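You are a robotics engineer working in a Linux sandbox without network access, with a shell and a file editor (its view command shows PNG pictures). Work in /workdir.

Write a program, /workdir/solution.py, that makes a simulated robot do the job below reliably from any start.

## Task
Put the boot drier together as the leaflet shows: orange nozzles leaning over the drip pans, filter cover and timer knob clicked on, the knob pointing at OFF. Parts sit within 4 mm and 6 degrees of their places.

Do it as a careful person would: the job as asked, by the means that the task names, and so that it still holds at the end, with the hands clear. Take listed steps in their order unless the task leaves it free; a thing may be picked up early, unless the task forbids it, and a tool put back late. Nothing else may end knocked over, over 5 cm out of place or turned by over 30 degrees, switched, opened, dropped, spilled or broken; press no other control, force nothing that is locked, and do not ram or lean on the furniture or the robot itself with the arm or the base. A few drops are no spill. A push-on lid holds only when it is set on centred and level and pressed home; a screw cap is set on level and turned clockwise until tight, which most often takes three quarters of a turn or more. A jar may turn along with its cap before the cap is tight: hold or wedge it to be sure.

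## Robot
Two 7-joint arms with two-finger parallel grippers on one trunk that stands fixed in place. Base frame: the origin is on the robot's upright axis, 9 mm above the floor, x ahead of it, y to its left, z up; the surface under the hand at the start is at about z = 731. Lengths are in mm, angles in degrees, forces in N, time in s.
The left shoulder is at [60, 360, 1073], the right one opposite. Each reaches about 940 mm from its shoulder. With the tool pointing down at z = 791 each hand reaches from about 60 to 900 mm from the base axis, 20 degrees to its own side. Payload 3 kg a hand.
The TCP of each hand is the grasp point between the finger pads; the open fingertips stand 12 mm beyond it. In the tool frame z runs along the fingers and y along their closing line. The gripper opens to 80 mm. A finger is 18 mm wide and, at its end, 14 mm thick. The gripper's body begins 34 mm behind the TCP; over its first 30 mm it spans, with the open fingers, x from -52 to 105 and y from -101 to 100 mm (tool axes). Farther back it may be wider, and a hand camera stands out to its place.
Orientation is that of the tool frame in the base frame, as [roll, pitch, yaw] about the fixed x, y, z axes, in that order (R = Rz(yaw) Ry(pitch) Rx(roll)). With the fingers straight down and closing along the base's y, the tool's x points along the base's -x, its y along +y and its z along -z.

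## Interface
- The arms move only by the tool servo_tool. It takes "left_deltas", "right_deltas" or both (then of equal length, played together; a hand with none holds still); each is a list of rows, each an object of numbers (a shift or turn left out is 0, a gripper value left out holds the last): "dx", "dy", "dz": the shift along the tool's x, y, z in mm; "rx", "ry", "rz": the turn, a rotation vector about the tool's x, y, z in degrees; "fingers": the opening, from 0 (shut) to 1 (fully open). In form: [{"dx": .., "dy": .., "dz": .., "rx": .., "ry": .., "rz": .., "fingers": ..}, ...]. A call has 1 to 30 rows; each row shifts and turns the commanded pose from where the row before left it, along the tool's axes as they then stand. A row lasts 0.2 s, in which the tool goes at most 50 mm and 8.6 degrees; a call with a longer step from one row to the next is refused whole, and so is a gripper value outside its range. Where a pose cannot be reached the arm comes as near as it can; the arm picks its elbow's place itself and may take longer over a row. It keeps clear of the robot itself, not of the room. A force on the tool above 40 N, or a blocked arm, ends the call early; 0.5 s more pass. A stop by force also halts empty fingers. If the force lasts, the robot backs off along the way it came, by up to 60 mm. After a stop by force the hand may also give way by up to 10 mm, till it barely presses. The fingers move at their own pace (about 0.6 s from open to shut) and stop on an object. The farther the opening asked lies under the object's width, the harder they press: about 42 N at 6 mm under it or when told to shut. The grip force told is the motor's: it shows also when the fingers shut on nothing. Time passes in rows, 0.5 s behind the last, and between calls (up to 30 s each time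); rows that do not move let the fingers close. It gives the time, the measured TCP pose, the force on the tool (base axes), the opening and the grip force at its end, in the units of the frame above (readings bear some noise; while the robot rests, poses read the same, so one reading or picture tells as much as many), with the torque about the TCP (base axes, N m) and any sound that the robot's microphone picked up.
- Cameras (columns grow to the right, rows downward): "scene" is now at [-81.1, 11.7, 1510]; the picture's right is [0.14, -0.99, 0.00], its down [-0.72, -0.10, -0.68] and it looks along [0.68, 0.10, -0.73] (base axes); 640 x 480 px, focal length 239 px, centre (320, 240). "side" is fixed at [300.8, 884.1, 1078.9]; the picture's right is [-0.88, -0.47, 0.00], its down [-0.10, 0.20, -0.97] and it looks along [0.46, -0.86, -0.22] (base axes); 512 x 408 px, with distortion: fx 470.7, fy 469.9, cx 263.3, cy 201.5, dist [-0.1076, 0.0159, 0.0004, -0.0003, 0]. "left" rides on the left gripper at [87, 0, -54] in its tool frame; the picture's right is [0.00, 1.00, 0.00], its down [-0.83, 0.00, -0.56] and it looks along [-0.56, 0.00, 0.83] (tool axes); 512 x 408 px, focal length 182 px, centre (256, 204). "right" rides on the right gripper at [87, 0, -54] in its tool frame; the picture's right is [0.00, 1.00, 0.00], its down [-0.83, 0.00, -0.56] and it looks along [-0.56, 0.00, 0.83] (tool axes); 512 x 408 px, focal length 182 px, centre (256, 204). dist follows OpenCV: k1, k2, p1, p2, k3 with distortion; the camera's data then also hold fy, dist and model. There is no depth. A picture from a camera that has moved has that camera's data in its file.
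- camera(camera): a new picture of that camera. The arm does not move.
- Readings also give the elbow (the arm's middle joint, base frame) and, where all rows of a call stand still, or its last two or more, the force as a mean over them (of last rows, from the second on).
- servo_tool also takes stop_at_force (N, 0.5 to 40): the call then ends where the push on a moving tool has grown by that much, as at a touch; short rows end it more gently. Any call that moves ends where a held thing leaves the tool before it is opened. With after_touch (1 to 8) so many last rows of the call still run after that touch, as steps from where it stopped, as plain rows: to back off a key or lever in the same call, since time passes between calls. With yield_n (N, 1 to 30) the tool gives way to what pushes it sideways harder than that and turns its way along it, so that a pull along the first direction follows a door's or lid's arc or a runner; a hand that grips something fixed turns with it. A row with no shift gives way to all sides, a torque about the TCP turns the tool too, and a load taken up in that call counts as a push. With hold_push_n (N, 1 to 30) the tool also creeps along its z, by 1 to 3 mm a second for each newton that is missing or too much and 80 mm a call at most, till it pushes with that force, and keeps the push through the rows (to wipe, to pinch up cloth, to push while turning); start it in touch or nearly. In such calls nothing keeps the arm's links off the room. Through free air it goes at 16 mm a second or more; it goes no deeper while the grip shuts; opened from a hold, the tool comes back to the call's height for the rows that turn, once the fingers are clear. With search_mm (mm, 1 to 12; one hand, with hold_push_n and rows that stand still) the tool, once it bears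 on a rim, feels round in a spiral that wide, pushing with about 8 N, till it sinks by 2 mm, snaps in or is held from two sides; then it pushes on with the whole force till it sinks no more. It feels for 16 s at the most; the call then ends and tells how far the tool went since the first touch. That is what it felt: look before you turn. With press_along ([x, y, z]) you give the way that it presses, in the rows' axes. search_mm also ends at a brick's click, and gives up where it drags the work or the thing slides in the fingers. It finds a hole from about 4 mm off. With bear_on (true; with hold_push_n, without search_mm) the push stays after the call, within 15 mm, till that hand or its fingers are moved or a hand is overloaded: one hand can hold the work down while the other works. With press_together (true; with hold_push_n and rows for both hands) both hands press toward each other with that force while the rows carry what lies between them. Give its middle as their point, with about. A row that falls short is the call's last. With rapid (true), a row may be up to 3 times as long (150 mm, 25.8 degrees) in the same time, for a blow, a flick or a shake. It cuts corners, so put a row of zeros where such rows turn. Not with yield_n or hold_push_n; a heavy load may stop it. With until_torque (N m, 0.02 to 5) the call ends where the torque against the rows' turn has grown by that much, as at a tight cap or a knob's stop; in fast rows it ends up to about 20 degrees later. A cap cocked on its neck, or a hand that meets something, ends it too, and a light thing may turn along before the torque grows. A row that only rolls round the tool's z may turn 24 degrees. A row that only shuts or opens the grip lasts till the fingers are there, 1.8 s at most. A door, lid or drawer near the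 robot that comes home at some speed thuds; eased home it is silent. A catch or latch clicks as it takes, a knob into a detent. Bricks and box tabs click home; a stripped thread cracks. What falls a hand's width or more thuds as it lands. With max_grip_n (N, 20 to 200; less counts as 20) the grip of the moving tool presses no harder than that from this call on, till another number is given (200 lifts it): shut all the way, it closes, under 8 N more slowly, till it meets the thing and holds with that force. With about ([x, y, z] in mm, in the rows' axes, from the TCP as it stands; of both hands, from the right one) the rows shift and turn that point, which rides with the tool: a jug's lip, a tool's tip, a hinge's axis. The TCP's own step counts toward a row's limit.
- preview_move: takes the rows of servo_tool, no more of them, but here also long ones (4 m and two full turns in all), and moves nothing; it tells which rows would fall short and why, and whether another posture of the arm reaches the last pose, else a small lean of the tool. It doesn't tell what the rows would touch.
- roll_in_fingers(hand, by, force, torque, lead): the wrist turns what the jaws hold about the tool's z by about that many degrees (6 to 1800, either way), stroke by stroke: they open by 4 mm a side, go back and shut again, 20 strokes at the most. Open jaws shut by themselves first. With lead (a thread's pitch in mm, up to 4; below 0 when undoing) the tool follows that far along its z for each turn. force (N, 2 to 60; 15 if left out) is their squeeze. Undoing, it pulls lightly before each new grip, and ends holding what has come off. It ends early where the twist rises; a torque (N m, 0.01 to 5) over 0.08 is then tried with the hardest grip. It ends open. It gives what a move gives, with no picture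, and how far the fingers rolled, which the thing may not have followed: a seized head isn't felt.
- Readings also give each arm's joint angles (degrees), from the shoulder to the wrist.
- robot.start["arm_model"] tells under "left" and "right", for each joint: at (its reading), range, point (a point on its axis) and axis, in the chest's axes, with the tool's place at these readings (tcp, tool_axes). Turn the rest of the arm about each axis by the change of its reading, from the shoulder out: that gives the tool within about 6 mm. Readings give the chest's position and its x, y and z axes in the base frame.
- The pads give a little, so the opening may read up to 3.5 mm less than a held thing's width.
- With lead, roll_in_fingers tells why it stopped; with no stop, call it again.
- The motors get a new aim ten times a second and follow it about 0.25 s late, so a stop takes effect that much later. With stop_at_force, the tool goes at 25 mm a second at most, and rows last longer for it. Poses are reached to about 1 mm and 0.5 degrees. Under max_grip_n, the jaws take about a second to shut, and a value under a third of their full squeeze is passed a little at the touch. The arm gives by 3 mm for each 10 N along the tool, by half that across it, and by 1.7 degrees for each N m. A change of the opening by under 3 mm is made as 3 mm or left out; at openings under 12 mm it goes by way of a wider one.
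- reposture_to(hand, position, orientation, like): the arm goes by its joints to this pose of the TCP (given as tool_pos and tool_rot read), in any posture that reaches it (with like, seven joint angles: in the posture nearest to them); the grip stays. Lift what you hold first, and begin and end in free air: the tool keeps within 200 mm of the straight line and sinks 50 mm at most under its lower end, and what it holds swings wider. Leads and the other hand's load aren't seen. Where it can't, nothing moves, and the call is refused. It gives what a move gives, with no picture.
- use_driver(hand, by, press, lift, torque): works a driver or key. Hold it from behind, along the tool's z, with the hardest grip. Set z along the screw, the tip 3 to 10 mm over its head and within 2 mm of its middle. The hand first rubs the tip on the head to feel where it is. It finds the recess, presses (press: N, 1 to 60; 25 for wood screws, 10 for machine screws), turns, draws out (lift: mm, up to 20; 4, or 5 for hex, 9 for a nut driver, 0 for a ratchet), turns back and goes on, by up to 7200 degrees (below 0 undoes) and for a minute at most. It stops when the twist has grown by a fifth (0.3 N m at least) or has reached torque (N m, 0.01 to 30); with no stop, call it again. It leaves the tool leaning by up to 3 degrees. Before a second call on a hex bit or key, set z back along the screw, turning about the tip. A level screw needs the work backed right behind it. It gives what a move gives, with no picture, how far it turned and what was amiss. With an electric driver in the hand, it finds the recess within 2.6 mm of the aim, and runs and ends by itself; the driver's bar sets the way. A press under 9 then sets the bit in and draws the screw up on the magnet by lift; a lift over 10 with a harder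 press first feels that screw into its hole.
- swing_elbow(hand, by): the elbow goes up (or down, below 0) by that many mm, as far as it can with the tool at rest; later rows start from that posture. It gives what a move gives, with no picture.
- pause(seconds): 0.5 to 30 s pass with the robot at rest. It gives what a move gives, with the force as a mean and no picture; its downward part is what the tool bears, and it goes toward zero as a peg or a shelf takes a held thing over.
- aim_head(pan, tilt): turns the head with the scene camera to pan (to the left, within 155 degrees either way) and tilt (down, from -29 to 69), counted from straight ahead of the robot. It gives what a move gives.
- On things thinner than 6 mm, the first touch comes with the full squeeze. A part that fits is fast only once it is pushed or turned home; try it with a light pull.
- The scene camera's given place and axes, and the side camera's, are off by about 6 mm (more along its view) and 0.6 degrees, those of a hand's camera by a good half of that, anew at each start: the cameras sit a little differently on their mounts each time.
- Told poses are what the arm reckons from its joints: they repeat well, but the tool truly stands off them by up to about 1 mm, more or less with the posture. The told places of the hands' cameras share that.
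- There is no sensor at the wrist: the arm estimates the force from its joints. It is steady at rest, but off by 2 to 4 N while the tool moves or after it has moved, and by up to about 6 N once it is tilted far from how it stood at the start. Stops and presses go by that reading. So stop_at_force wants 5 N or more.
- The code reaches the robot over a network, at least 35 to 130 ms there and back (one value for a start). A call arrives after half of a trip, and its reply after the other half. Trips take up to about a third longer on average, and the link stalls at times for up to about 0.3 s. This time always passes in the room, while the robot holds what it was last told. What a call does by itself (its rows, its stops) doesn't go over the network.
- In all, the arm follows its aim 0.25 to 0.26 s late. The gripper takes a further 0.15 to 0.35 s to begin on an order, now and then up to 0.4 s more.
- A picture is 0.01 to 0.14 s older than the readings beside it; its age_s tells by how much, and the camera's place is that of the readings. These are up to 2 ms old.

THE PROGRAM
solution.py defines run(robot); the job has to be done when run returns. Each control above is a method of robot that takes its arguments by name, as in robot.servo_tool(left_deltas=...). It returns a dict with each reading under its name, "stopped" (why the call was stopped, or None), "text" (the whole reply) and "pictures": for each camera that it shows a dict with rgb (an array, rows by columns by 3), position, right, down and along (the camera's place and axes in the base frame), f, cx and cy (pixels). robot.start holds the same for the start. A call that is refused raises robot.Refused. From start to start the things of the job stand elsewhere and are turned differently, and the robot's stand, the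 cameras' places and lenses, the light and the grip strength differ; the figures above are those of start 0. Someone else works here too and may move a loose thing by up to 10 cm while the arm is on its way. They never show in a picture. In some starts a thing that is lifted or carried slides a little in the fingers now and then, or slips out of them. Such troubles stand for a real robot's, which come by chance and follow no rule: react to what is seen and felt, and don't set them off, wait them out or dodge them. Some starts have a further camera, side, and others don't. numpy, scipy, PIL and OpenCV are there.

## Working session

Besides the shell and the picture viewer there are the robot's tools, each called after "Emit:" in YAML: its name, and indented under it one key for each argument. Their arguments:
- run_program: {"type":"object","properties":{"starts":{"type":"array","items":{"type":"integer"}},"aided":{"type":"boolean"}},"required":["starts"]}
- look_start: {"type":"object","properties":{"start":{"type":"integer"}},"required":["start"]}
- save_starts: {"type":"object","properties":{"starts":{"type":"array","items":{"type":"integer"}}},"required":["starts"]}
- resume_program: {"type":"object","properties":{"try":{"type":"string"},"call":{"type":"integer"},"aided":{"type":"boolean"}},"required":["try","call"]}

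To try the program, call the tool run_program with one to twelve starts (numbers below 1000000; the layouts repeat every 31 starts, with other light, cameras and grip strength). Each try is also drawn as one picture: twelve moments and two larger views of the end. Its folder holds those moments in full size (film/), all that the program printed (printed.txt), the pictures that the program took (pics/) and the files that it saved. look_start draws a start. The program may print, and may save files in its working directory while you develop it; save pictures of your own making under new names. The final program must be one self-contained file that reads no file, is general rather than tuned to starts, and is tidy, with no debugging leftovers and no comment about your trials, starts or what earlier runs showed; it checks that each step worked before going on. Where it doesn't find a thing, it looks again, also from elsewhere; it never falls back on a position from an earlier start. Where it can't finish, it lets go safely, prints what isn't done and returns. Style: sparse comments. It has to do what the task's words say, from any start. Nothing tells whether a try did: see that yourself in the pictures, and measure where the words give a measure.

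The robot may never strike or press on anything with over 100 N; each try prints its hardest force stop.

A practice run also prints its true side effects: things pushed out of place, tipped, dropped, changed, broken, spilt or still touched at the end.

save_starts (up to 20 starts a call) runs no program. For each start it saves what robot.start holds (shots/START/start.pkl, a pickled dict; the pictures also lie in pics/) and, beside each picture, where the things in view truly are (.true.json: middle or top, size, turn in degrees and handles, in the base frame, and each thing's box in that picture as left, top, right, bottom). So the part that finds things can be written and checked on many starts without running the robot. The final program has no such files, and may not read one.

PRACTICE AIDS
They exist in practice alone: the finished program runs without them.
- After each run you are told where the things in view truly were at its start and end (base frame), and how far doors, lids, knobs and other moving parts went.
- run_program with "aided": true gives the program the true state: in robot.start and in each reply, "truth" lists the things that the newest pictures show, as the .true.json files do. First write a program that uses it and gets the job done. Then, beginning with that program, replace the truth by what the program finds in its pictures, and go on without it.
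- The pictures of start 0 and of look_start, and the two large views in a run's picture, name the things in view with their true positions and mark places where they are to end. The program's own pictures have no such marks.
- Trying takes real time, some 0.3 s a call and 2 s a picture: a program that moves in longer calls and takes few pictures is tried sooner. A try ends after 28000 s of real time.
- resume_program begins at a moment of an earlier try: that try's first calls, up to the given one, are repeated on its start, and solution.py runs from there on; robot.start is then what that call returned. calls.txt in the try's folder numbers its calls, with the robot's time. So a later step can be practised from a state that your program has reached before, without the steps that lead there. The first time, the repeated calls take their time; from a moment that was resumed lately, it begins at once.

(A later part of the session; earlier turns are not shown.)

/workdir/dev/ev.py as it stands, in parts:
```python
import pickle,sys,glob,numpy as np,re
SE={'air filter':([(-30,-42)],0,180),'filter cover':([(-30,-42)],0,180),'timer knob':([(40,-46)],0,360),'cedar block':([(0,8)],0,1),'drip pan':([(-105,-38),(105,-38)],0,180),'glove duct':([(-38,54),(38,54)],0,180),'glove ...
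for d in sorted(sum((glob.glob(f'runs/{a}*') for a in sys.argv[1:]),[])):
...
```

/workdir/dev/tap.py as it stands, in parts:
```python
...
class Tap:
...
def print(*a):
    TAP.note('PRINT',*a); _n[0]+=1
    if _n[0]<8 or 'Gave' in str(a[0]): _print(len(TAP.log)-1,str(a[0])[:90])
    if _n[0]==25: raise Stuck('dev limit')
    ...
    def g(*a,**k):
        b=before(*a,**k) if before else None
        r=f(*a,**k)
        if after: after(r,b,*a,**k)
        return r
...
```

```bash
cd /workdir && python - <<'E'
import cv2,glob,numpy as np
fs=sorted(glob.glob('runs/004_start1/pics/0[0-2]*_right.png'))[1:]
ims=[cv2.imread(f)[::-1,::-1] for f in fs]
print(fs)
rows=[np.hstack([cv2.resize(i,None,fx=.6,fy=.6) for i in ims[k:k+5]]) for k in (0,5)]
cv2.imwrite('pics/k.png',np.vstack(rows))
E
```

```text
['runs/004_start1/pics/003_right.png', 'runs/004_start1/pics/006_right.png', 'runs/004_start1/pics/008_right.png', 'runs/004_start1/pics/010_right.png', 'runs/004_start1/pics/012_right.png', 'runs/004_start1/pics/014_right.png', 'runs/004_start1/pics/017_right.png', 'runs/004_start1/pics/019_right.png', 'runs/004_start1/pics/021_right.png', 'runs/004_start1/pics/023_right.png']
```

View /workdir/pics/k.png

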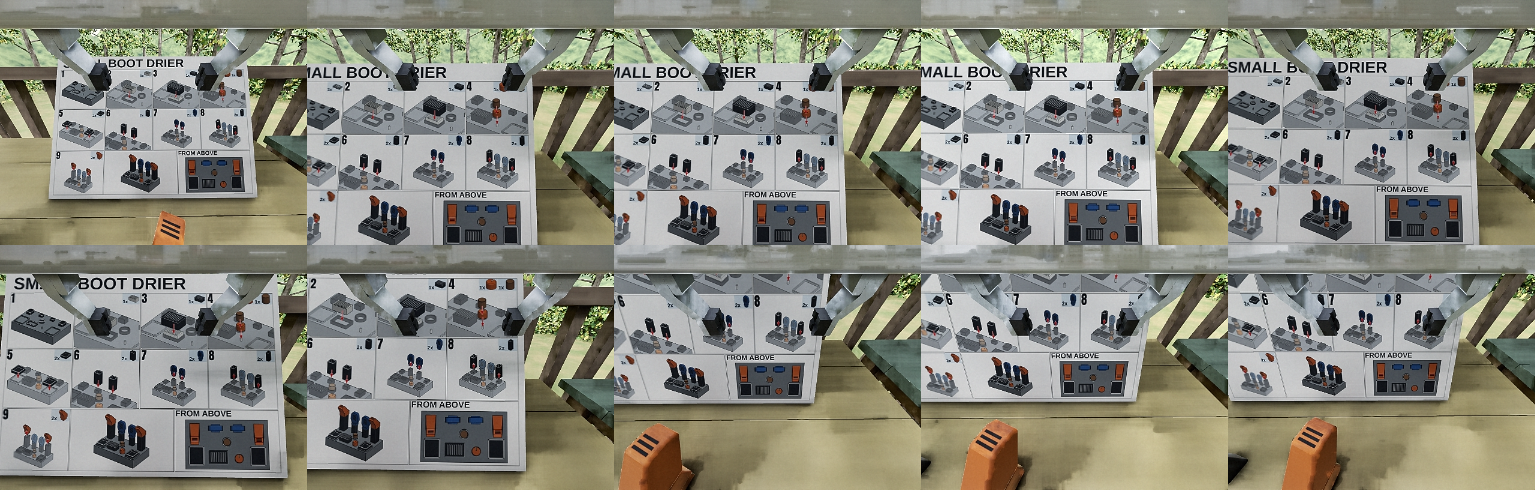

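```bash
cd /workdir && python - <<'E'
import cv2,glob,numpy as np
a=cv2.imread('runs/004_start1/pics/017_right.png')[::-1,::-1][0:390,0:380]
b=cv2.imread('runs/004_start1/pics/008_right.png')[::-1,::-1][100:408,0:400]
a=cv2.resize(a,None,fx=2.6,fy=2.6,interpolation=cv2.INTER_CUBIC)
cv2.imwrite('pics/k.png',a)
fs=sorted(glob.glob('runs/015_start11/pics/4[67]*_right.png'))[-4:]
ims=[cv2.resize(cv2.imread(f)[::-1,::-1][90:330,110:400],None,fx=2.4,fy=2.4,interpolation=cv2.INTER_CUBIC) for f in fs]
cv2.imwrite('pics/g.png',np.vstack([np.hstack(ims[:2]),np.hstack(ims[2:])]))
E
```

```text
(no output)
```

View /workdir/pics/k.png

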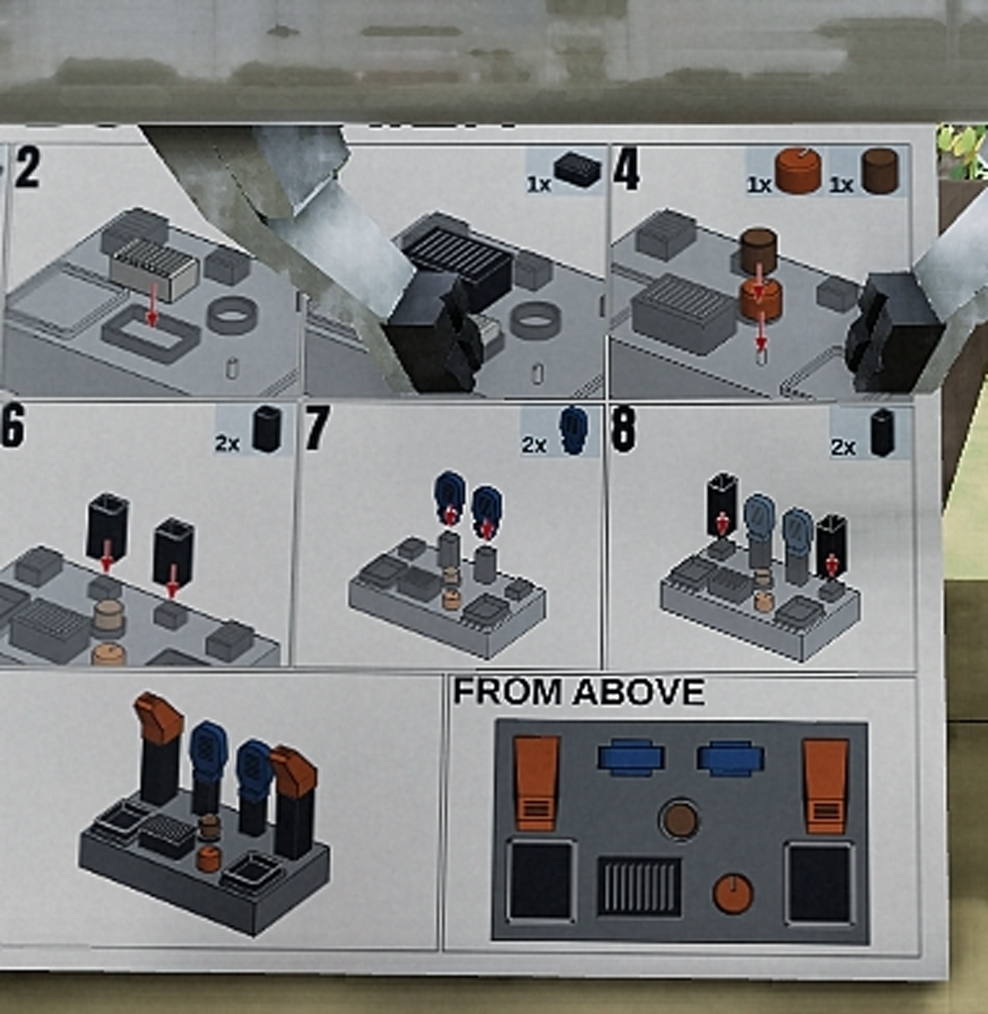

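View /workdir/pics/g.png

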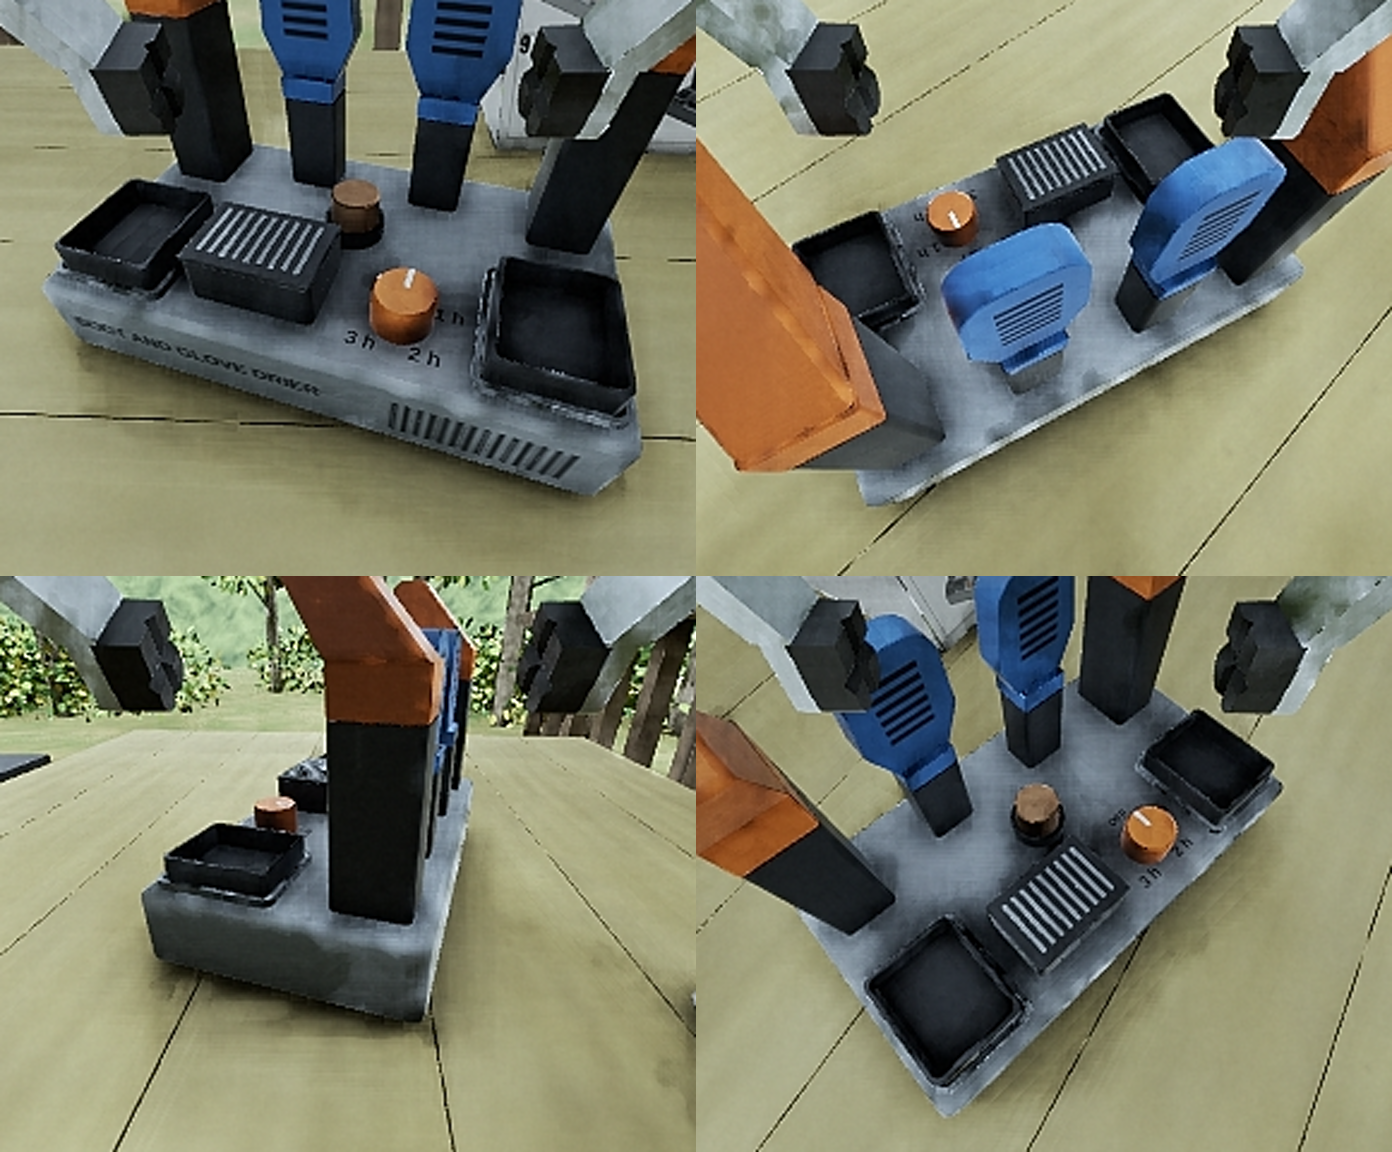

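Emit:
run_program:
  starts: [96,99,101,106,107,108,110,111,112,114,118,120]
  aided: true

```text
start 96: the program ran to its end; ended at 2964 s after 1403 calls; force stops 1, the hardest at 40 N; side effects: none; picture: runs/016_start96/film.png
truly, at the start (base frame, mm): drier unit middle [674.0, 23.0, 771.0], turned -88.0 degrees; boot duct middle [673.0, 237.0, 783.0], turned -24.0 degrees; boot nozzle middle [765.0, 245.0, 781.0], turned -37.0 degrees; glove duct middle [876.0, 21.0, 763.0], turned 93.0 degrees; glove paddle middle [679.0, 389.0, 782.0], turned -94.0 degrees; drip pan middle [389.0, 215.0, 745.0], turned -91.0 degrees; boot duct middle [598.0, -367.0, 783.0], turned 41.0 degrees; boot nozzle middle [596.0, -227.0, 781.0], turned 56.0 degrees; glove duct middle [828.0, -289.0, 763.0], turned -56.0 degrees; glove paddle middle [490.0, -42.0, 782.0], turned 127.0 degrees; drip pan middle [542.0, -123.0, 745.0], turned 80.0 degrees; air filter middle [524.0, 59.0, 747.0], turned -65.0 degrees; cedar block middle [712.0, -186.0, 749.0], turned 125.0 degrees; filter cover middle [407.0, 87.0, 750.0], turned 149.0 degrees; timer knob middle [545.0, -301.0, 746.0], turned 39.0 degrees
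truly, at the end (base frame, mm): drier unit middle [672.0, 25.0, 771.0], turned -88.0 degrees; boot duct middle [673.0, 237.0, 783.0], turned -24.0 degrees; boot nozzle middle [765.0, 245.0, 781.0], turned -37.0 degrees; glove duct middle [876.0, 21.0, 763.0], turned 93.0 degrees; glove paddle middle [679.0, 389.0, 782.0], turned -94.0 degrees; drip pan middle [389.0, 215.0, 745.0], turned -91.0 degrees; boot duct middle [598.0, -367.0, 783.0], turned 41.0 degrees; boot nozzle middle [596.0, -227.0, 781.0], turned 56.0 degrees; glove duct middle [828.0, -289.0, 763.0], turned -56.0 degrees; glove paddle middle [490.0, -42.0, 782.0], turned 127.0 degrees; drip pan middle [542.0, -123.0, 745.0], turned 80.0 degrees; air filter middle [627.0, 53.0, 804.0], turned -88.0 degrees; cedar block middle [712.0, -186.0, 749.0], turned 125.0 degrees; filter cover middle [543.0, 299.0, 750.0], turned -87.0 degrees; timer knob middle [545.0, -301.0, 746.0], turned 39.0 degrees
62 the air filter doesn't sit as it should
115 the filter cover doesn't go in
173 the filter cover doesn't go in
231 the filter cover doesn't go in
289 the filter cover doesn't go in
345 the filter cover doesn't go in
403 the filter cover doesn't go in
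1395 Gave up: dev limit. Not in place:

start 99: the program ran to its end; ended at 831 s after 448 calls; force stops 0; side effects: none; picture: runs/016_start99/film.png
truly, at the start (base frame, mm): drier unit middle [764.0, 46.0, 779.0], turned -94.0 degrees; boot duct middle [567.0, 347.0, 791.0], turned -52.0 degrees; boot nozzle middle [783.0, 278.0, 788.0], turned -54.0 degrees; glove duct middle [909.0, 425.0, 771.0], turned -82.0 degrees; glove paddle middle [646.0, 416.0, 789.0], turned 9.0 degrees; drip pan middle [583.0, 254.0, 752.0], turned 117.0 degrees; boot duct middle [570.0, -196.0, 791.0], turned 0.0 degrees; boot nozzle middle [769.0, -180.0, 788.0], turned -164.0 degrees; glove duct middle [620.0, -190.0, 771.0], turned -79.0 degrees; glove paddle middle [881.0, -76.0, 789.0], turned -71.0 degrees; drip pan middle [519.0, -10.0, 752.0], turned -120.0 degrees; air filter middle [552.0, 135.0, 754.0], turned 95.0 degrees; cedar block middle [428.0, -49.0, 756.0], turned 134.0 degrees; filter cover middle [617.0, 9.0, 758.0], turned -40.0 degrees; timer knob middle [440.0, -116.0, 753.0], turned 152.0 degrees
truly, at the end (base frame, mm): drier unit middle [763.0, 47.0, 779.0], turned -94.0 degrees; boot duct middle [818.0, 153.0, 844.0], turned 85.0 degrees; boot nozzle middle [805.0, 155.0, 918.0], turned -95.0 degrees; glove duct middle [819.0, 81.0, 824.0], turned -94.0 degrees; glove paddle middle [820.0, 80.0, 881.0], turned 86.0 degrees; drip pan middle [733.0, 155.0, 805.0], turned -94.0 degrees; boot duct middle [803.0, -66.0, 844.0], turned -94.0 degrees; boot nozzle middle [789.0, -65.0, 918.0], turned -93.0 degrees; glove duct middle [814.0, 5.0, 824.0], turned 86.0 degrees; glove paddle middle [814.0, 5.0, 881.0], turned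 -94.0 degrees; drip pan middle [718.0, -56.0, 805.0], turned -94.0 degrees; air filter middle [723.0, 79.0, 809.0], turned 86.0 degrees; cedar block middle [771.0, 46.0, 809.0], turned -71.0 degrees; filter cover middle [723.0, 80.0, 811.0], turned 86.0 degrees; timer knob middle [714.0, 10.0, 807.0], turned -94.0 degrees; splash guard middle [610.0, -850.0, 754.0], turned -93.0 degrees
35 the air filter isn't where it was
178 the drip pan isn't where it was

start 101: the program ran to its end; ended at 986 s after 499 calls; force stops 1, the hardest at 40 N; side effects: none; picture: runs/016_start101/film.png
truly, at the start (base frame, mm): drier unit middle [715.0, 75.0, 767.0], turned -98.0 degrees; boot duct middle [806.0, 491.0, 779.0], turned 100.0 degrees; boot nozzle middle [917.0, 256.0, 777.0], turned 126.0 degrees; glove duct middle [533.0, 232.0, 759.0], turned 85.0 degrees; glove paddle middle [712.0, 346.0, 778.0], turned -150.0 degrees; drip pan middle [431.0, 263.0, 741.0], turned 87.0 degrees; boot duct middle [458.0, -151.0, 779.0], turned 150.0 degrees; boot nozzle middle [676.0, -126.0, 777.0], turned -94.0 degrees; glove duct middle [828.0, -178.0, 759.0], turned 162.0 degrees; glove paddle middle [763.0, -156.0, 778.0], turned -131.0 degrees; drip pan middle [577.0, -172.0, 741.0], turned 74.0 degrees; air filter middle [549.0, 37.0, 743.0], turned -138.0 degrees; cedar block middle [698.0, -222.0, 745.0], turned 68.0 degrees; filter cover middle [436.0, 73.0, 746.0], turned -21.0 degrees; timer knob middle [607.0, -251.0, 742.0], turned -142.0 degrees
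truly, at the end (base frame, mm): drier unit middle [713.0, 75.0, 767.0], turned -97.0 degrees; boot duct middle [774.0, 178.0, 832.0], turned 83.0 degrees; boot nozzle middle [760.0, 179.0, 907.0], turned -97.0 degrees; glove duct middle [771.0, 105.0, 812.0], turned 83.0 degrees; glove paddle middle [771.0, 105.0, 870.0], turned 83.0 degrees; drip pan middle [688.0, 183.0, 794.0], turned 83.0 degrees; boot duct middle [747.0, -41.0, 832.0], turned 84.0 degrees; boot nozzle middle [733.0, -39.0, 907.0], turned -96.0 degrees; glove duct middle [762.0, 30.0, 812.0], turned 83.0 degrees; glove paddle middle [762.0, 30.0, 870.0], turned 83.0 degrees; drip pan middle [662.0, -26.0, 794.0], turned -97.0 degrees; air filter middle [674.0, 109.0, 798.0], turned -97.0 degrees; cedar block middle [721.0, 74.0, 798.0], turned -35.0 degrees; filter cover middle [674.0, 109.0, 799.0], turned 83.0 degrees; timer knob middle [662.0, 40.0, 795.0], turned -97.0 degrees
61 no proper hold on the filter cover
171 the drip pan isn't where it was
271 the arm fell short

start 106: the program ran to its end; ended at 852 s after 427 calls; force stops 0; side effects: none; picture: runs/016_start106/film.png
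truly, at the start (base frame, mm): drier unit middle [644.0, 141.0, 774.0], turned -92.0 degrees; boot duct middle [574.0, 367.0, 786.0], turned -80.0 degrees; boot nozzle middle [783.0, 444.0, 783.0], turned -23.0 degrees; glove duct middle [573.0, -57.0, 766.0], turned -25.0 degrees; glove paddle middle [418.0, 156.0, 784.0], turned -3.0 degrees; drip pan middle [461.0, 406.0, 747.0], turned -22.0 degrees; boot duct middle [562.0, -169.0, 786.0], turned -150.0 degrees; boot nozzle middle [739.0, -135.0, 783.0], turned -133.0 degrees; glove duct middle [763.0, -50.0, 766.0], turned -8.0 degrees; glove paddle middle [517.0, -277.0, 784.0], turned 36.0 degrees; drip pan middle [466.0, -48.0, 747.0], turned -63.0 degrees; air filter middle [405.0, 305.0, 749.0], turned 24.0 degrees; cedar block middle [630.0, -221.0, 751.0], turned 22.0 degrees; filter cover middle [496.0, 172.0, 752.0], turned 166.0 degrees; timer knob middle [664.0, -54.0, 748.0], turned 42.0 degrees
truly, at the end (base frame, mm): drier unit middle [644.0, 141.0, 774.0], turned -92.0 degrees; boot duct middle [696.0, 249.0, 839.0], turned 87.0 degrees; boot nozzle middle [683.0, 249.0, 913.0], turned -93.0 degrees; glove duct middle [700.0, 177.0, 819.0], turned 88.0 degrees; glove paddle middle [700.0, 177.0, 876.0], turned 88.0 degrees; drip pan middle [611.0, 248.0, 800.0], turned -92.0 degrees; boot duct middle [688.0, 29.0, 839.0], turned 88.0 degrees; boot nozzle middle [675.0, 30.0, 913.0], turned -92.0 degrees; glove duct middle [697.0, 100.0, 819.0], turned -92.0 degrees; glove paddle middle [697.0, 100.0, 876.0], turned 88.0 degrees; drip pan middle [601.0, 37.0, 800.0], turned -92.0 degrees; air filter middle [603.0, 172.0, 804.0], turned -92.0 degrees; cedar block middle [652.0, 140.0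, 804.0], turned -25.0 degrees; filter cover middle [603.0, 173.0, 805.0], turned 88.0 degrees; timer knob middle [597.0, 103.0, 801.0], turned -92.0 degrees; splash guard middle [591.0, -826.0, 749.0], turned -88.0 degrees
86 the timer knob isn't where it was
131 the cedar block isn't where it was

start 107: the program ran to its end; ended at 838 s after 338 calls; force stops 0; side effects: none; picture: runs/016_start107/film.png
truly, at the start (base frame, mm): drier unit middle [813.0, -54.0, 784.0], turned 8.0 degrees; boot duct middle [470.0, 9.0, 796.0], turned -86.0 degrees; boot nozzle middle [788.0, 191.0, 794.0], turned 43.0 degrees; glove duct middle [700.0, 230.0, 776.0], turned -18.0 degrees; glove paddle middle [511.0, 186.0, 795.0], turned -148.0 degrees; drip pan middle [681.0, 116.0, 758.0], turned -80.0 degrees; boot duct middle [710.0, -257.0, 796.0], turned -3.0 degrees; boot nozzle middle [633.0, -411.0, 794.0], turned -76.0 degrees; glove duct middle [780.0, -295.0, 776.0], turned -31.0 degrees; glove paddle middle [758.0, -344.0, 795.0], turned 2.0 degrees; drip pan middle [392.0, -242.0, 758.0], turned -64.0 degrees; air filter middle [608.0, -17.0, 760.0], turned 151.0 degrees; cedar block middle [593.0, -226.0, 762.0], turned 60.0 degrees; filter cover middle [523.0, -186.0, 763.0], turned 52.0 degrees; timer knob middle [570.0, -511.0, 759.0], turned -121.0 degrees
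truly, at the end (base frame, mm): drier unit middle [755.0, -46.0, 784.0], turned 10.0 degrees; boot duct middle [470.0, 9.0, 796.0], turned -86.0 degrees; boot nozzle middle [788.0, 191.0, 794.0], turned 43.0 degrees; glove duct middle [700.0, 230.0, 776.0], turned -18.0 degrees; glove paddle middle [511.0, 186.0, 795.0], turned -148.0 degrees; drip pan middle [865.0, -65.0, 811.0], turned -171.0 degrees; boot duct middle [710.0, -257.0, 796.0], turned -3.0 degrees; boot nozzle middle [633.0, -411.0, 794.0], turned -76.0 degrees; glove duct middle [780.0, -295.0, 776.0], turned -31.0 degrees; glove paddle middle [758.0, -344.0, 795.0], turned 2.0 degrees; drip pan middle [310.0, -217.0, 758.0], turned -63.0 degrees; air filter middle [732.0, -92.0, 815.0], turned -170.0 degrees; cedar block middle [754.0, -37.0, 815.0], turned -6.0 degrees; filter cover middle [733.0, -92.0, 816.0], turned 10.0 degrees; timer knob middle [802.0, -84.0, 812.0], turned 8.0 degrees
176 no proper hold on the drip pan
220 the arm fell short
225 the arm fell short
230 the arm fell short
235 the arm fell short
240 the arm fell short
245 the arm fell short
335 Gave up: dev limit. Not in place:

start 108: the program ran to its end; ended at 674 s after 368 calls; force stops 0; side effects: none; picture: runs/016_start108/film.png
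truly, at the start (base frame, mm): drier unit middle [730.0, 46.0, 776.0], turned -93.0 degrees; boot duct middle [935.0, 94.0, 788.0], turned -59.0 degrees; boot nozzle middle [709.0, 369.0, 785.0], turned -21.0 degrees; glove duct middle [716.0, 248.0, 768.0], turned -89.0 degrees; glove paddle middle [891.0, 211.0, 786.0], turned -157.0 degrees; drip pan middle [555.0, 269.0, 749.0], turned 70.0 degrees; boot duct middle [821.0, -251.0, 788.0], turned -100.0 degrees; boot nozzle middle [869.0, -151.0, 785.0], turned -172.0 degrees; glove duct middle [786.0, -187.0, 768.0], turned 59.0 degrees; glove paddle middle [597.0, -193.0, 786.0], turned 107.0 degrees; drip pan middle [706.0, -207.0, 749.0], turned -9.0 degrees; air filter middle [482.0, 142.0, 751.0], turned 5.0 degrees; cedar block middle [545.0, -145.0, 753.0], turned 172.0 degrees; filter cover middle [557.0, 114.0, 754.0], turned -96.0 degrees; timer knob middle [617.0, -301.0, 750.0], turned 147.0 degrees
truly, at the end (base frame, mm): drier unit middle [697.0, 44.0, 776.0], turned -92.0 degrees; boot duct middle [952.0, 87.0, 788.0], turned -34.0 degrees; boot nozzle middle [709.0, 369.0, 785.0], turned -21.0 degrees; glove duct middle [753.0, 80.0, 821.0], turned 89.0 degrees; glove paddle middle [752.0, 80.0, 878.0], turned 89.0 degrees; drip pan middle [662.0, 151.0, 802.0], turned 88.0 degrees; boot duct middle [749.0, 152.0, 841.0], turned 88.0 degrees; boot nozzle middle [869.0, -151.0, 785.0], turned -172.0 degrees; glove duct middle [750.0, 4.0, 821.0], turned -92.0 degrees; glove paddle middle [750.0, 3.0, 878.0], turned 88.0 degrees; drip pan middle [655.0, -60.0, 802.0], turned 88.0 degrees; air filter middle [656.0, 75.0, 806.0], turned 88.0 degrees; cedar block middle [705.0, 44.0, 806.0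], turned 141.0 degrees; filter cover middle [656.0, 75.0, 807.0], turned -92.0 degrees; timer knob middle [650.0, 5.0, 803.0], turned -93.0 degrees; splash guard middle [595.0, -846.0, 751.0], turned -94.0 degrees
265 no proper hold on the boot duct
366 Gave up: no way to bring the boot duct to its place. Not in place:

start 110: the program ran to its end; ended at 664 s after 394 calls; force stops 0; side effects: none; picture: runs/016_start110/film.png
truly, at the start (base frame, mm): drier unit middle [689.0, 422.0, 773.0], turned -79.0 degrees; boot duct middle [870.0, 591.0, 785.0], turned 176.0 degrees; boot nozzle middle [590.0, 682.0, 783.0], turned 180.0 degrees; glove duct middle [522.0, 276.0, 765.0], turned 141.0 degrees; glove paddle middle [390.0, 416.0, 784.0], turned 143.0 degrees; drip pan middle [394.0, 583.0, 747.0], turned -156.0 degrees; boot duct middle [898.0, 150.0, 785.0], turned -100.0 degrees; boot nozzle middle [787.0, 217.0, 783.0], turned -8.0 degrees; glove duct middle [707.0, 190.0, 765.0], turned 109.0 degrees; glove paddle middle [850.0, 352.0, 784.0], turned 159.0 degrees; drip pan middle [614.0, 186.0, 747.0], turned 92.0 degrees; air filter middle [508.0, 580.0, 749.0], turned 65.0 degrees; cedar block middle [662.0, 39.0, 751.0], turned 145.0 degrees; filter cover middle [538.0, 447.0, 752.0], turned 168.0 degrees; timer knob middle [458.0, 172.0, 748.0], turned -2.0 degrees
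truly, at the end (base frame, mm): drier unit middle [690.0, 422.0, 773.0], turned -79.0 degrees; boot duct middle [716.0, 539.0, 838.0], turned 101.0 degrees; boot nozzle middle [702.0, 536.0, 913.0], turned -80.0 degrees; glove duct middle [749.0, 395.0, 818.0], turned -79.0 degrees; glove paddle middle [749.0, 396.0, 876.0], turned 101.0 degrees; drip pan middle [632.0, 519.0, 800.0], turned 101.0 degrees; boot duct middle [757.0, 323.0, 838.0], turned -79.0 degrees; boot nozzle middle [745.0, 320.0, 913.0], turned -79.0 degrees; glove duct middle [736.0, 470.0, 818.0], turned 101.0 degrees; glove paddle middle [736.0, 471.0, 876.0], turned -79.0 degrees; drip pan middle [671.0, 312.0, 800.0], turned -79.0 degrees; air filter middle [643.0, 443.0, 804.0], turned -79.0 degrees; cedar block middle [697.0, 423.0, 804.0], turned -63.0 degrees; filter cover middle [643.0, 444.0, 805.0], turned 101.0 degrees; timer knob middle [652.0, 374.0, 801.0], turned -79.0 degrees
133 the drip pan isn't where it was

start 111: the program ran to its end; ended at 993 s after 492 calls; force stops 0; side effects: none; picture: runs/016_start111/film.png
truly, at the start (base frame, mm): drier unit middle [818.0, -42.0, 777.0], turned -177.0 degrees; boot duct middle [579.0, 103.0, 789.0], turned 110.0 degrees; boot nozzle middle [749.0, 148.0, 786.0], turned -96.0 degrees; glove duct middle [662.0, 257.0, 769.0], turned 9.0 degrees; glove paddle middle [667.0, 329.0, 787.0], turned -29.0 degrees; drip pan middle [469.0, 113.0, 750.0], turned 46.0 degrees; boot duct middle [423.0, -299.0, 789.0], turned -75.0 degrees; boot nozzle middle [694.0, -388.0, 786.0], turned 128.0 degrees; glove duct middle [491.0, -161.0, 769.0], turned 173.0 degrees; glove paddle middle [484.0, -358.0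, 787.0], turned 107.0 degrees; drip pan middle [596.0, -243.0, 750.0], turned -145.0 degrees; air filter middle [487.0, -91.0, 752.0], turned -139.0 degrees; cedar block middle [768.0, -207.0, 754.0], turned -40.0 degrees; filter cover middle [576.0, -116.0, 755.0], turned -13.0 degrees; timer knob middle [618.0, -388.0, 751.0], turned -91.0 degrees
truly, at the end (base frame, mm): drier unit middle [725.0, -40.0, 777.0], turned 178.0 degrees; boot duct middle [613.0, -85.0, 842.0], turned -2.0 degrees; boot nozzle middle [614.0, -71.0, 916.0], turned 178.0 degrees; glove duct middle [685.0, -93.0, 822.0], turned 179.0 degrees; glove paddle middle [685.0, -93.0, 879.0], turned -1.0 degrees; drip pan middle [620.0, 2.0, 803.0], turned -2.0 degrees; boot duct middle [833.0, -91.0, 842.0], turned 178.0 degrees; boot nozzle middle [834.0, -78.0, 916.0], turned 177.0 degrees; glove duct middle [761.0, -95.0, 822.0], turned 179.0 degrees; glove paddle middle [762.0, -96.0, 879.0], turned -1.0 degrees; drip pan middle [830.0, -6.0, 803.0], turned -2.0 degrees; air filter middle [756.0, 1.0, 807.0], turned -1.0 degrees; cedar block middle [724.0, -48.0, 807.0], turned -68.0 degrees; filter cover middle [756.0, 1.0, 808.0], turned 178.0 degrees; timer knob middle [686.0, 7.0, 804.0], turned 178.0 degrees
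34 the filter cover isn't where it was
204 the cedar block doesn't sit as it should
492 The hand isn't parked: the arm fell short

start 112: the program ran to its end; ended at 1150 s after 580 calls; force stops 0; side effects: none; picture: runs/016_start112/film.png
truly, at the start (base frame, mm): drier unit middle [718.0, 128.0, 770.0], turned -93.0 degrees; boot duct middle [767.0, 325.0, 782.0], turned -57.0 degrees; boot nozzle middle [786.0, 409.0, 780.0], turned -4.0 degrees; glove duct middle [877.0, 311.0, 762.0], turned 45.0 degrees; glove paddle middle [505.0, 244.0, 781.0], turned 165.0 degrees; drip pan middle [460.0, 358.0, 744.0], turned -32.0 degrees; boot duct middle [658.0, -148.0, 782.0], turned -103.0 degrees; boot nozzle middle [748.0, -155.0, 780.0], turned 94.0 degrees; glove duct middle [873.0, 72.0, 762.0], turned 52.0 degrees; glove paddle middle [662.0, -272.0, 781.0], turned 70.0 degrees; drip pan middle [557.0, -31.0, 744.0], turned 125.0 degrees; air filter middle [567.0, 171.0, 746.0], turned -50.0 degrees; cedar block middle [426.0, -192.0, 748.0], turned -128.0 degrees; filter cover middle [562.0, 58.0, 749.0], turned -96.0 degrees; timer knob middle [530.0, -115.0, 745.0], turned -84.0 degrees
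truly, at the end (base frame, mm): drier unit middle [718.0, 128.0, 770.0], turned -93.0 degrees; boot duct middle [773.0, 235.0, 835.0], turned -93.0 degrees; boot nozzle middle [760.0, 236.0, 910.0], turned -93.0 degrees; glove duct middle [774.0, 163.0, 815.0], turned -94.0 degrees; glove paddle middle [770.0, 86.0, 873.0], turned 86.0 degrees; drip pan middle [687.0, 236.0, 797.0], turned -94.0 degrees; boot duct middle [759.0, 16.0, 835.0], turned -94.0 degrees; boot nozzle middle [745.0, 16.0, 910.0], turned -94.0 degrees; glove duct middle [770.0, 87.0, 815.0], turned 86.0 degrees; glove paddle middle [774.0, 162.0, 873.0], turned 86.0 degrees; drip pan middle [674.0, 25.0, 797.0], turned 87.0 degrees; air filter middle [678.0, 161.0, 801.0], turned 87.0 degrees; cedar block middle [726.0, 128.0, 801.0], turned -92.0 degrees; filter cover middle [678.0, 161.0, 802.0], turned -93.0 degrees; timer knob middle [670.0, 91.0, 798.0], turned -93.0 degrees; splash guard middle [570.0, -835.0, 746.0], turned -94.0 degrees
39 the air filter left the fingers
110 things have changed round the timer knob
240 the glove duct left the fingers
300 the glove duct left the fingers
352 the glove paddle left the fingers

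start 114: the program ran to its end; ended at 349 s after 170 calls; force stops 0; side effects: none; picture: runs/016_start114/film.png
truly, at the start (base frame, mm): drier unit middle [721.0, 23.0, 772.0], turned -96.0 degrees; boot duct middle [627.0, 360.0, 784.0], turned -117.0 degrees; boot nozzle middle [826.0, 255.0, 781.0], turned -112.0 degrees; glove duct middle [556.0, 316.0, 764.0], turned -127.0 degrees; glove paddle middle [906.0, 178.0, 782.0], turned 76.0 degrees; drip pan middle [707.0, 317.0, 745.0], turned 43.0 degrees; boot duct middle [852.0, -311.0, 784.0], turned -124.0 degrees; boot nozzle middle [742.0, -258.0, 781.0], turned -161.0 degrees; glove duct middle [839.0, -111.0, 764.0], turned -7.0 degrees; glove paddle middle [670.0, -305.0, 782.0], turned -99.0 degrees; drip pan middle [660.0, -196.0, 745.0], turned -20.0 degrees; air filter middle [572.0, 155.0, 747.0], turned -107.0 degrees; cedar block middle [450.0, -213.0, 749.0], turned 47.0 degrees; filter cover middle [547.0, -12.0, 751.0], turned 144.0 degrees; timer knob middle [556.0, -106.0, 746.0], turned 31.0 degrees
truly, at the end (base frame, mm): drier unit middle [721.0, 22.0, 772.0], turned -96.0 degrees; boot duct middle [627.0, 360.0, 784.0], turned -117.0 degrees; boot nozzle middle [826.0, 255.0, 781.0], turned -112.0 degrees; glove duct middle [556.0, 316.0, 764.0], turned -127.0 degrees; glove paddle middle [906.0, 178.0, 782.0], turned 76.0 degrees; drip pan middle [707.0, 317.0, 745.0], turned 43.0 degrees; boot duct middle [852.0, -311.0, 784.0], turned -124.0 degrees; boot nozzle middle [742.0, -258.0, 781.0], turned -161.0 degrees; glove duct middle [839.0, -111.0, 764.0], turned -7.0 degrees; glove paddle middle [670.0, -305.0, 782.0], turned -99.0 degrees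; drip pan middle [660.0, -196.0, 745.0], turned -20.0 degrees; air filter middle [675.0, 57.0, 807.0], turned -96.0 degrees; cedar block middle [450.0, -213.0, 749.0], turned 47.0 degrees; filter cover middle [547.0, -12.0, 751.0], turned 144.0 degrees; timer knob middle [556.0, -106.0, 746.0], turned 31.0 degrees; splash guard middle [526.0, -864.0, 747.0], turned -99.0 degrees
34 the air filter isn't where it was
77 the air filter doesn't sit as it should
168 Gave up: can't find the air filter. Not in place:

start 118: the program ran to its end; ended at 818 s after 433 calls; force stops 0; side effects: none; picture: runs/016_start118/film.png
truly, at the start (base frame, mm): drier unit middle [703.0, 42.0, 772.0], turned -85.0 degrees; boot duct middle [442.0, 112.0, 784.0], turned -167.0 degrees; boot nozzle middle [806.0, 344.0, 781.0], turned -4.0 degrees; glove duct middle [735.0, 232.0, 764.0], turned -14.0 degrees; glove paddle middle [524.0, 286.0, 782.0], turned -49.0 degrees; drip pan middle [604.0, 233.0, 745.0], turned -83.0 degrees; boot duct middle [447.0, -41.0, 784.0], turned -6.0 degrees; boot nozzle middle [650.0, -325.0, 781.0], turned -97.0 degrees; glove duct middle [556.0, -288.0, 764.0], turned -50.0 degrees; glove paddle middle [681.0, -227.0, 782.0], turned -115.0 degrees; drip pan middle [545.0, -174.0, 745.0], turned -105.0 degrees; air filter middle [561.0, 105.0, 747.0], turned -92.0 degrees; cedar block middle [404.0, -199.0, 749.0], turned 177.0 degrees; filter cover middle [532.0, -38.0, 750.0], turned 158.0 degrees; timer knob middle [657.0, -159.0, 746.0], turned 94.0 degrees; leaflet middle [928.0, -136.0, 869.0], turned -89.0 degrees
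truly, at the end (base frame, mm): drier unit middle [703.0, 42.0, 772.0], turned -85.0 degrees; boot duct middle [742.0, 156.0, 837.0], turned -85.0 degrees; boot nozzle middle [729.0, 155.0, 911.0], turned -85.0 degrees; glove duct middle [754.0, 85.0, 817.0], turned -86.0 degrees; glove paddle middle [755.0, 85.0, 874.0], turned -85.0 degrees; drip pan middle [656.0, 145.0, 798.0], turned -85.0 degrees; boot duct middle [761.0, -63.0, 837.0], turned -84.0 degrees; boot nozzle middle [747.0, -65.0, 911.0], turned -84.0 degrees; glove duct middle [760.0, 9.0, 817.0], turned -85.0 degrees; glove paddle middle [760.0, 8.0, 874.0], turned -85.0 degrees; drip pan middle [675.0, -66.0, 798.0], turned -85.0 degrees; air filter middle [659.0, 68.0, 801.0], turned 95.0 degrees; cedar block middle [711.0, 43.0, 802.0], turned -79.0 degrees; filter cover middle [659.0, 69.0, 803.0], turned -85.0 degrees; timer knob middle [661.0, -1.0, 799.0], turned -86.0 degrees
34 the air filter isn't where it was
78 no proper hold on the filter cover
166 the cedar block doesn't sit as it should

start 120: the program ran to its end; ended at 1597 s after 811 calls; force stops 0; side effects: none; picture: runs/016_start120/film.png
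truly, at the start (base frame, mm): drier unit middle [705.0, 111.0, 768.0], turned -95.0 degrees; boot duct middle [495.0, 303.0, 780.0], turned -159.0 degrees; boot nozzle middle [719.0, 395.0, 777.0], turned 87.0 degrees; glove duct middle [761.0, 324.0, 760.0], turned -29.0 degrees; glove paddle middle [677.0, 476.0, 778.0], turned -1.0 degrees; drip pan middle [602.0, 391.0, 741.0], turned -173.0 degrees; boot duct middle [725.0, -95.0, 780.0], turned 124.0 degrees; boot nozzle middle [620.0, -108.0, 777.0], turned 3.0 degrees; glove duct middle [861.0, 237.0, 760.0], turned -17.0 degrees; glove paddle middle [500.0, 93.0, 778.0], turned -5.0 degrees; drip pan middle [548.0, -13.0, 741.0], turned -178.0 degrees; air filter middle [545.0, 197.0, 743.0], turned -62.0 degrees; cedar block middle [605.0, -219.0, 745.0], turned 25.0 degrees; filter cover middle [464.0, 171.0, 746.0], turned 94.0 degrees; timer knob middle [465.0, -55.0, 742.0], turned -164.0 degrees
truly, at the end (base frame, mm): drier unit middle [704.0, 113.0, 768.0], turned -95.0 degrees; boot duct middle [762.0, 218.0, 833.0], turned -97.0 degrees; boot nozzle middle [749.0, 219.0, 907.0], turned -97.0 degrees; glove duct middle [755.0, 69.0, 813.0], turned -95.0 degrees; glove paddle middle [755.0, 69.0, 870.0], turned -95.0 degrees; drip pan middle [676.0, 221.0, 794.0], turned 85.0 degrees; boot duct middle [742.0, -1.0, 833.0], turned 85.0 degrees; boot nozzle middle [728.0, 0.0, 907.0], turned -95.0 degrees; glove duct middle [762.0, 145.0, 813.0], turned -95.0 degrees; glove paddle middle [762.0, 145.0, 870.0], turned 84.0 degrees; drip pan middle [656.0, 11.0, 794.0], turned -95.0 degrees; air filter middle [665.0, 146.0, 797.0], turned -95.0 degrees; cedar block middle [713.0, 112.0, 798.0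], turned -85.0 degrees; filter cover middle [665.0, 146.0, 799.0], turned -95.0 degrees; timer knob middle [655.0, 77.0, 795.0], turned -95.0 degrees; splash guard middle [520.0, -785.0, 743.0], turned -98.0 degrees
81 the filter cover doesn't sit as it should
227 the filter cover doesn't go in
405 the glove duct left the fingers
406 the arm was stopped on its way
560 the boot nozzle left the fingers
582 the boot nozzle left the fingers
601 no proper hold on the boot nozzle
```

```bash
cd /workdir && sed -i "s/'air filter':(\[(-30,-42)\],0,180)/'air filter':([(-30,-42)],2,180)/" dev/ev.py && python dev/ev.py 016
```

```text
016_start101 500 calls 985.8 s 18 carries 5 slid? 16 ['timer knob 1.0 z0.7 y0 t0']
      61 no proper hold on the filter cover
      171 the drip pan isn't where it was
      271 the arm fell short
016_start106 428 calls 851.5 s 16 carries 3 slid? 16 ['timer knob 0.5 z0.7 y0 t0']
      86 the timer knob isn't where it was
      131 the cedar block isn't where it was
016_start107 339 calls 838.0 s 32 carries 2 slid? 16 ['boot duct 170.5 z-52.3 y84 t0', 'boot nozzle 196.1 z-129.3 y33 t0', 'glove duct 229.6 z-52.3 y-28 t0']
      176 no proper hold on the drip pan
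      220 the arm fell short
      225 the arm fell short
      230 the arm fell short
      235 the arm fell short
      240 the arm fell short
      245 the arm fell short
      250 the arm fell short
      335 Gave up: dev limit. Not in place: drip pan, glove duct, glove duct, glove paddle, glove paddle, boot duct, boot duct, boot nozzle, boot nozzle
016_start108 369 calls 673.8 s 15 carries 4 slid? 16 ['boot duct 213.4 z-52.3 y58 t0', 'boot nozzle 217.9 z-129.3 y71 t0', 'boot nozzle 163.9 z-129.3 y-80 t0']
      265 no proper hold on the boot duct
      366 Gave up: no way to bring the boot duct to its place. Not in place: boot duct, boot nozzle, boot nozzle
016_start110 395 calls 664.3 s 16 carries 2 slid? 16 ['timer knob 0.5 z0.7 y0 t0']
      133 the drip pan isn't where it was
016_start111 493 calls 993.0 s 18 carries 6 slid? 16 ['timer knob 0.7 z0.7 y0 t0']
      34 the filter cover isn't where it was
      204 the cedar block doesn't sit as it should
      492 The hand isn't parked: the arm fell short
016_start112 581 calls 1149.7 s 21 carries 8 slid? 16 ['glove duct 0.2 z0.7 y-1 t180', 'timer knob 0.5 z0.7 y0 t0']
      39 the air filter left the fingers
      110 things have changed round the timer knob
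      240 the glove duct left the fingers
      300 the glove duct left the fingers
      352 the glove paddle left the fingers
016_start114 171 calls 348.5 s 2 carries 3 slid? 16 ['boot duct 279.4 z-51.3 y-21 t0', 'boot nozzle 140.1 z-129.3 y-16 t0', 'glove duct 343.7 z-51.3 y-31 t0']
      34 the air filter isn't where it was
      77 the air filter doesn't sit as it should
      168 Gave up: can't find the air filter. Not in place: air filter, filter cover, timer knob, cedar block, drip pan, drip pan, glove duct, glove duct, glove
016_start118 434 calls 817.7 s 16 carries 9 slid? 16 ['timer knob 0.9 z0.7 y-1 t0']
      34 the air filter isn't where it was
      78 no proper hold on the filter cover
      166 the cedar block doesn't sit as it should
016_start120 812 calls 1596.6 s 27 carries 17 slid? 16 ['timer knob 0.4 z0.7 y0 t0']
      81 the filter cover doesn't sit as it should
      227 the filter cover doesn't go in
      405 the glove duct left the fingers
      406 the arm was stopped on its way
      560 the boot nozzle left the fingers
      582 the boot nozzle left the fingers
      601 no proper hold on the boot nozzle
      622 the boot nozzle hangs askew
      761 the boot nozzle left the fingers
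016_start96 1404 calls 2964.0 s 26 carries 11 slid? 15 ['boot duct 109.3 z-52.3 y64 t0', 'boot nozzle 125.2 z-129.3 y51 t0', 'glove duct 152.1 z-52.3 y1 t0']
      62 the air filter doesn't sit as it should
      115 the filter cover doesn't go in
      173 the filter cover doesn't go in
      231 the filter cover doesn't go in
      289 the filter cover doesn't go in
      345 the filter cover doesn't go in
      403 the filter cover doesn't go in
      461 the filter cover doesn't go in
      1395 Gave up: dev limit. Not in place: filter cover, timer knob, cedar block, drip pan, drip pan, glove duct, glove duct, glove paddle, glove paddle, boot 
016_start99 449 calls 830.9 s 17 carries 7 slid? 16 ['timer knob 0.4 z1.7 y0 t0']
      35 the air filter isn't where it was
      178 the drip pan isn't where it was
```

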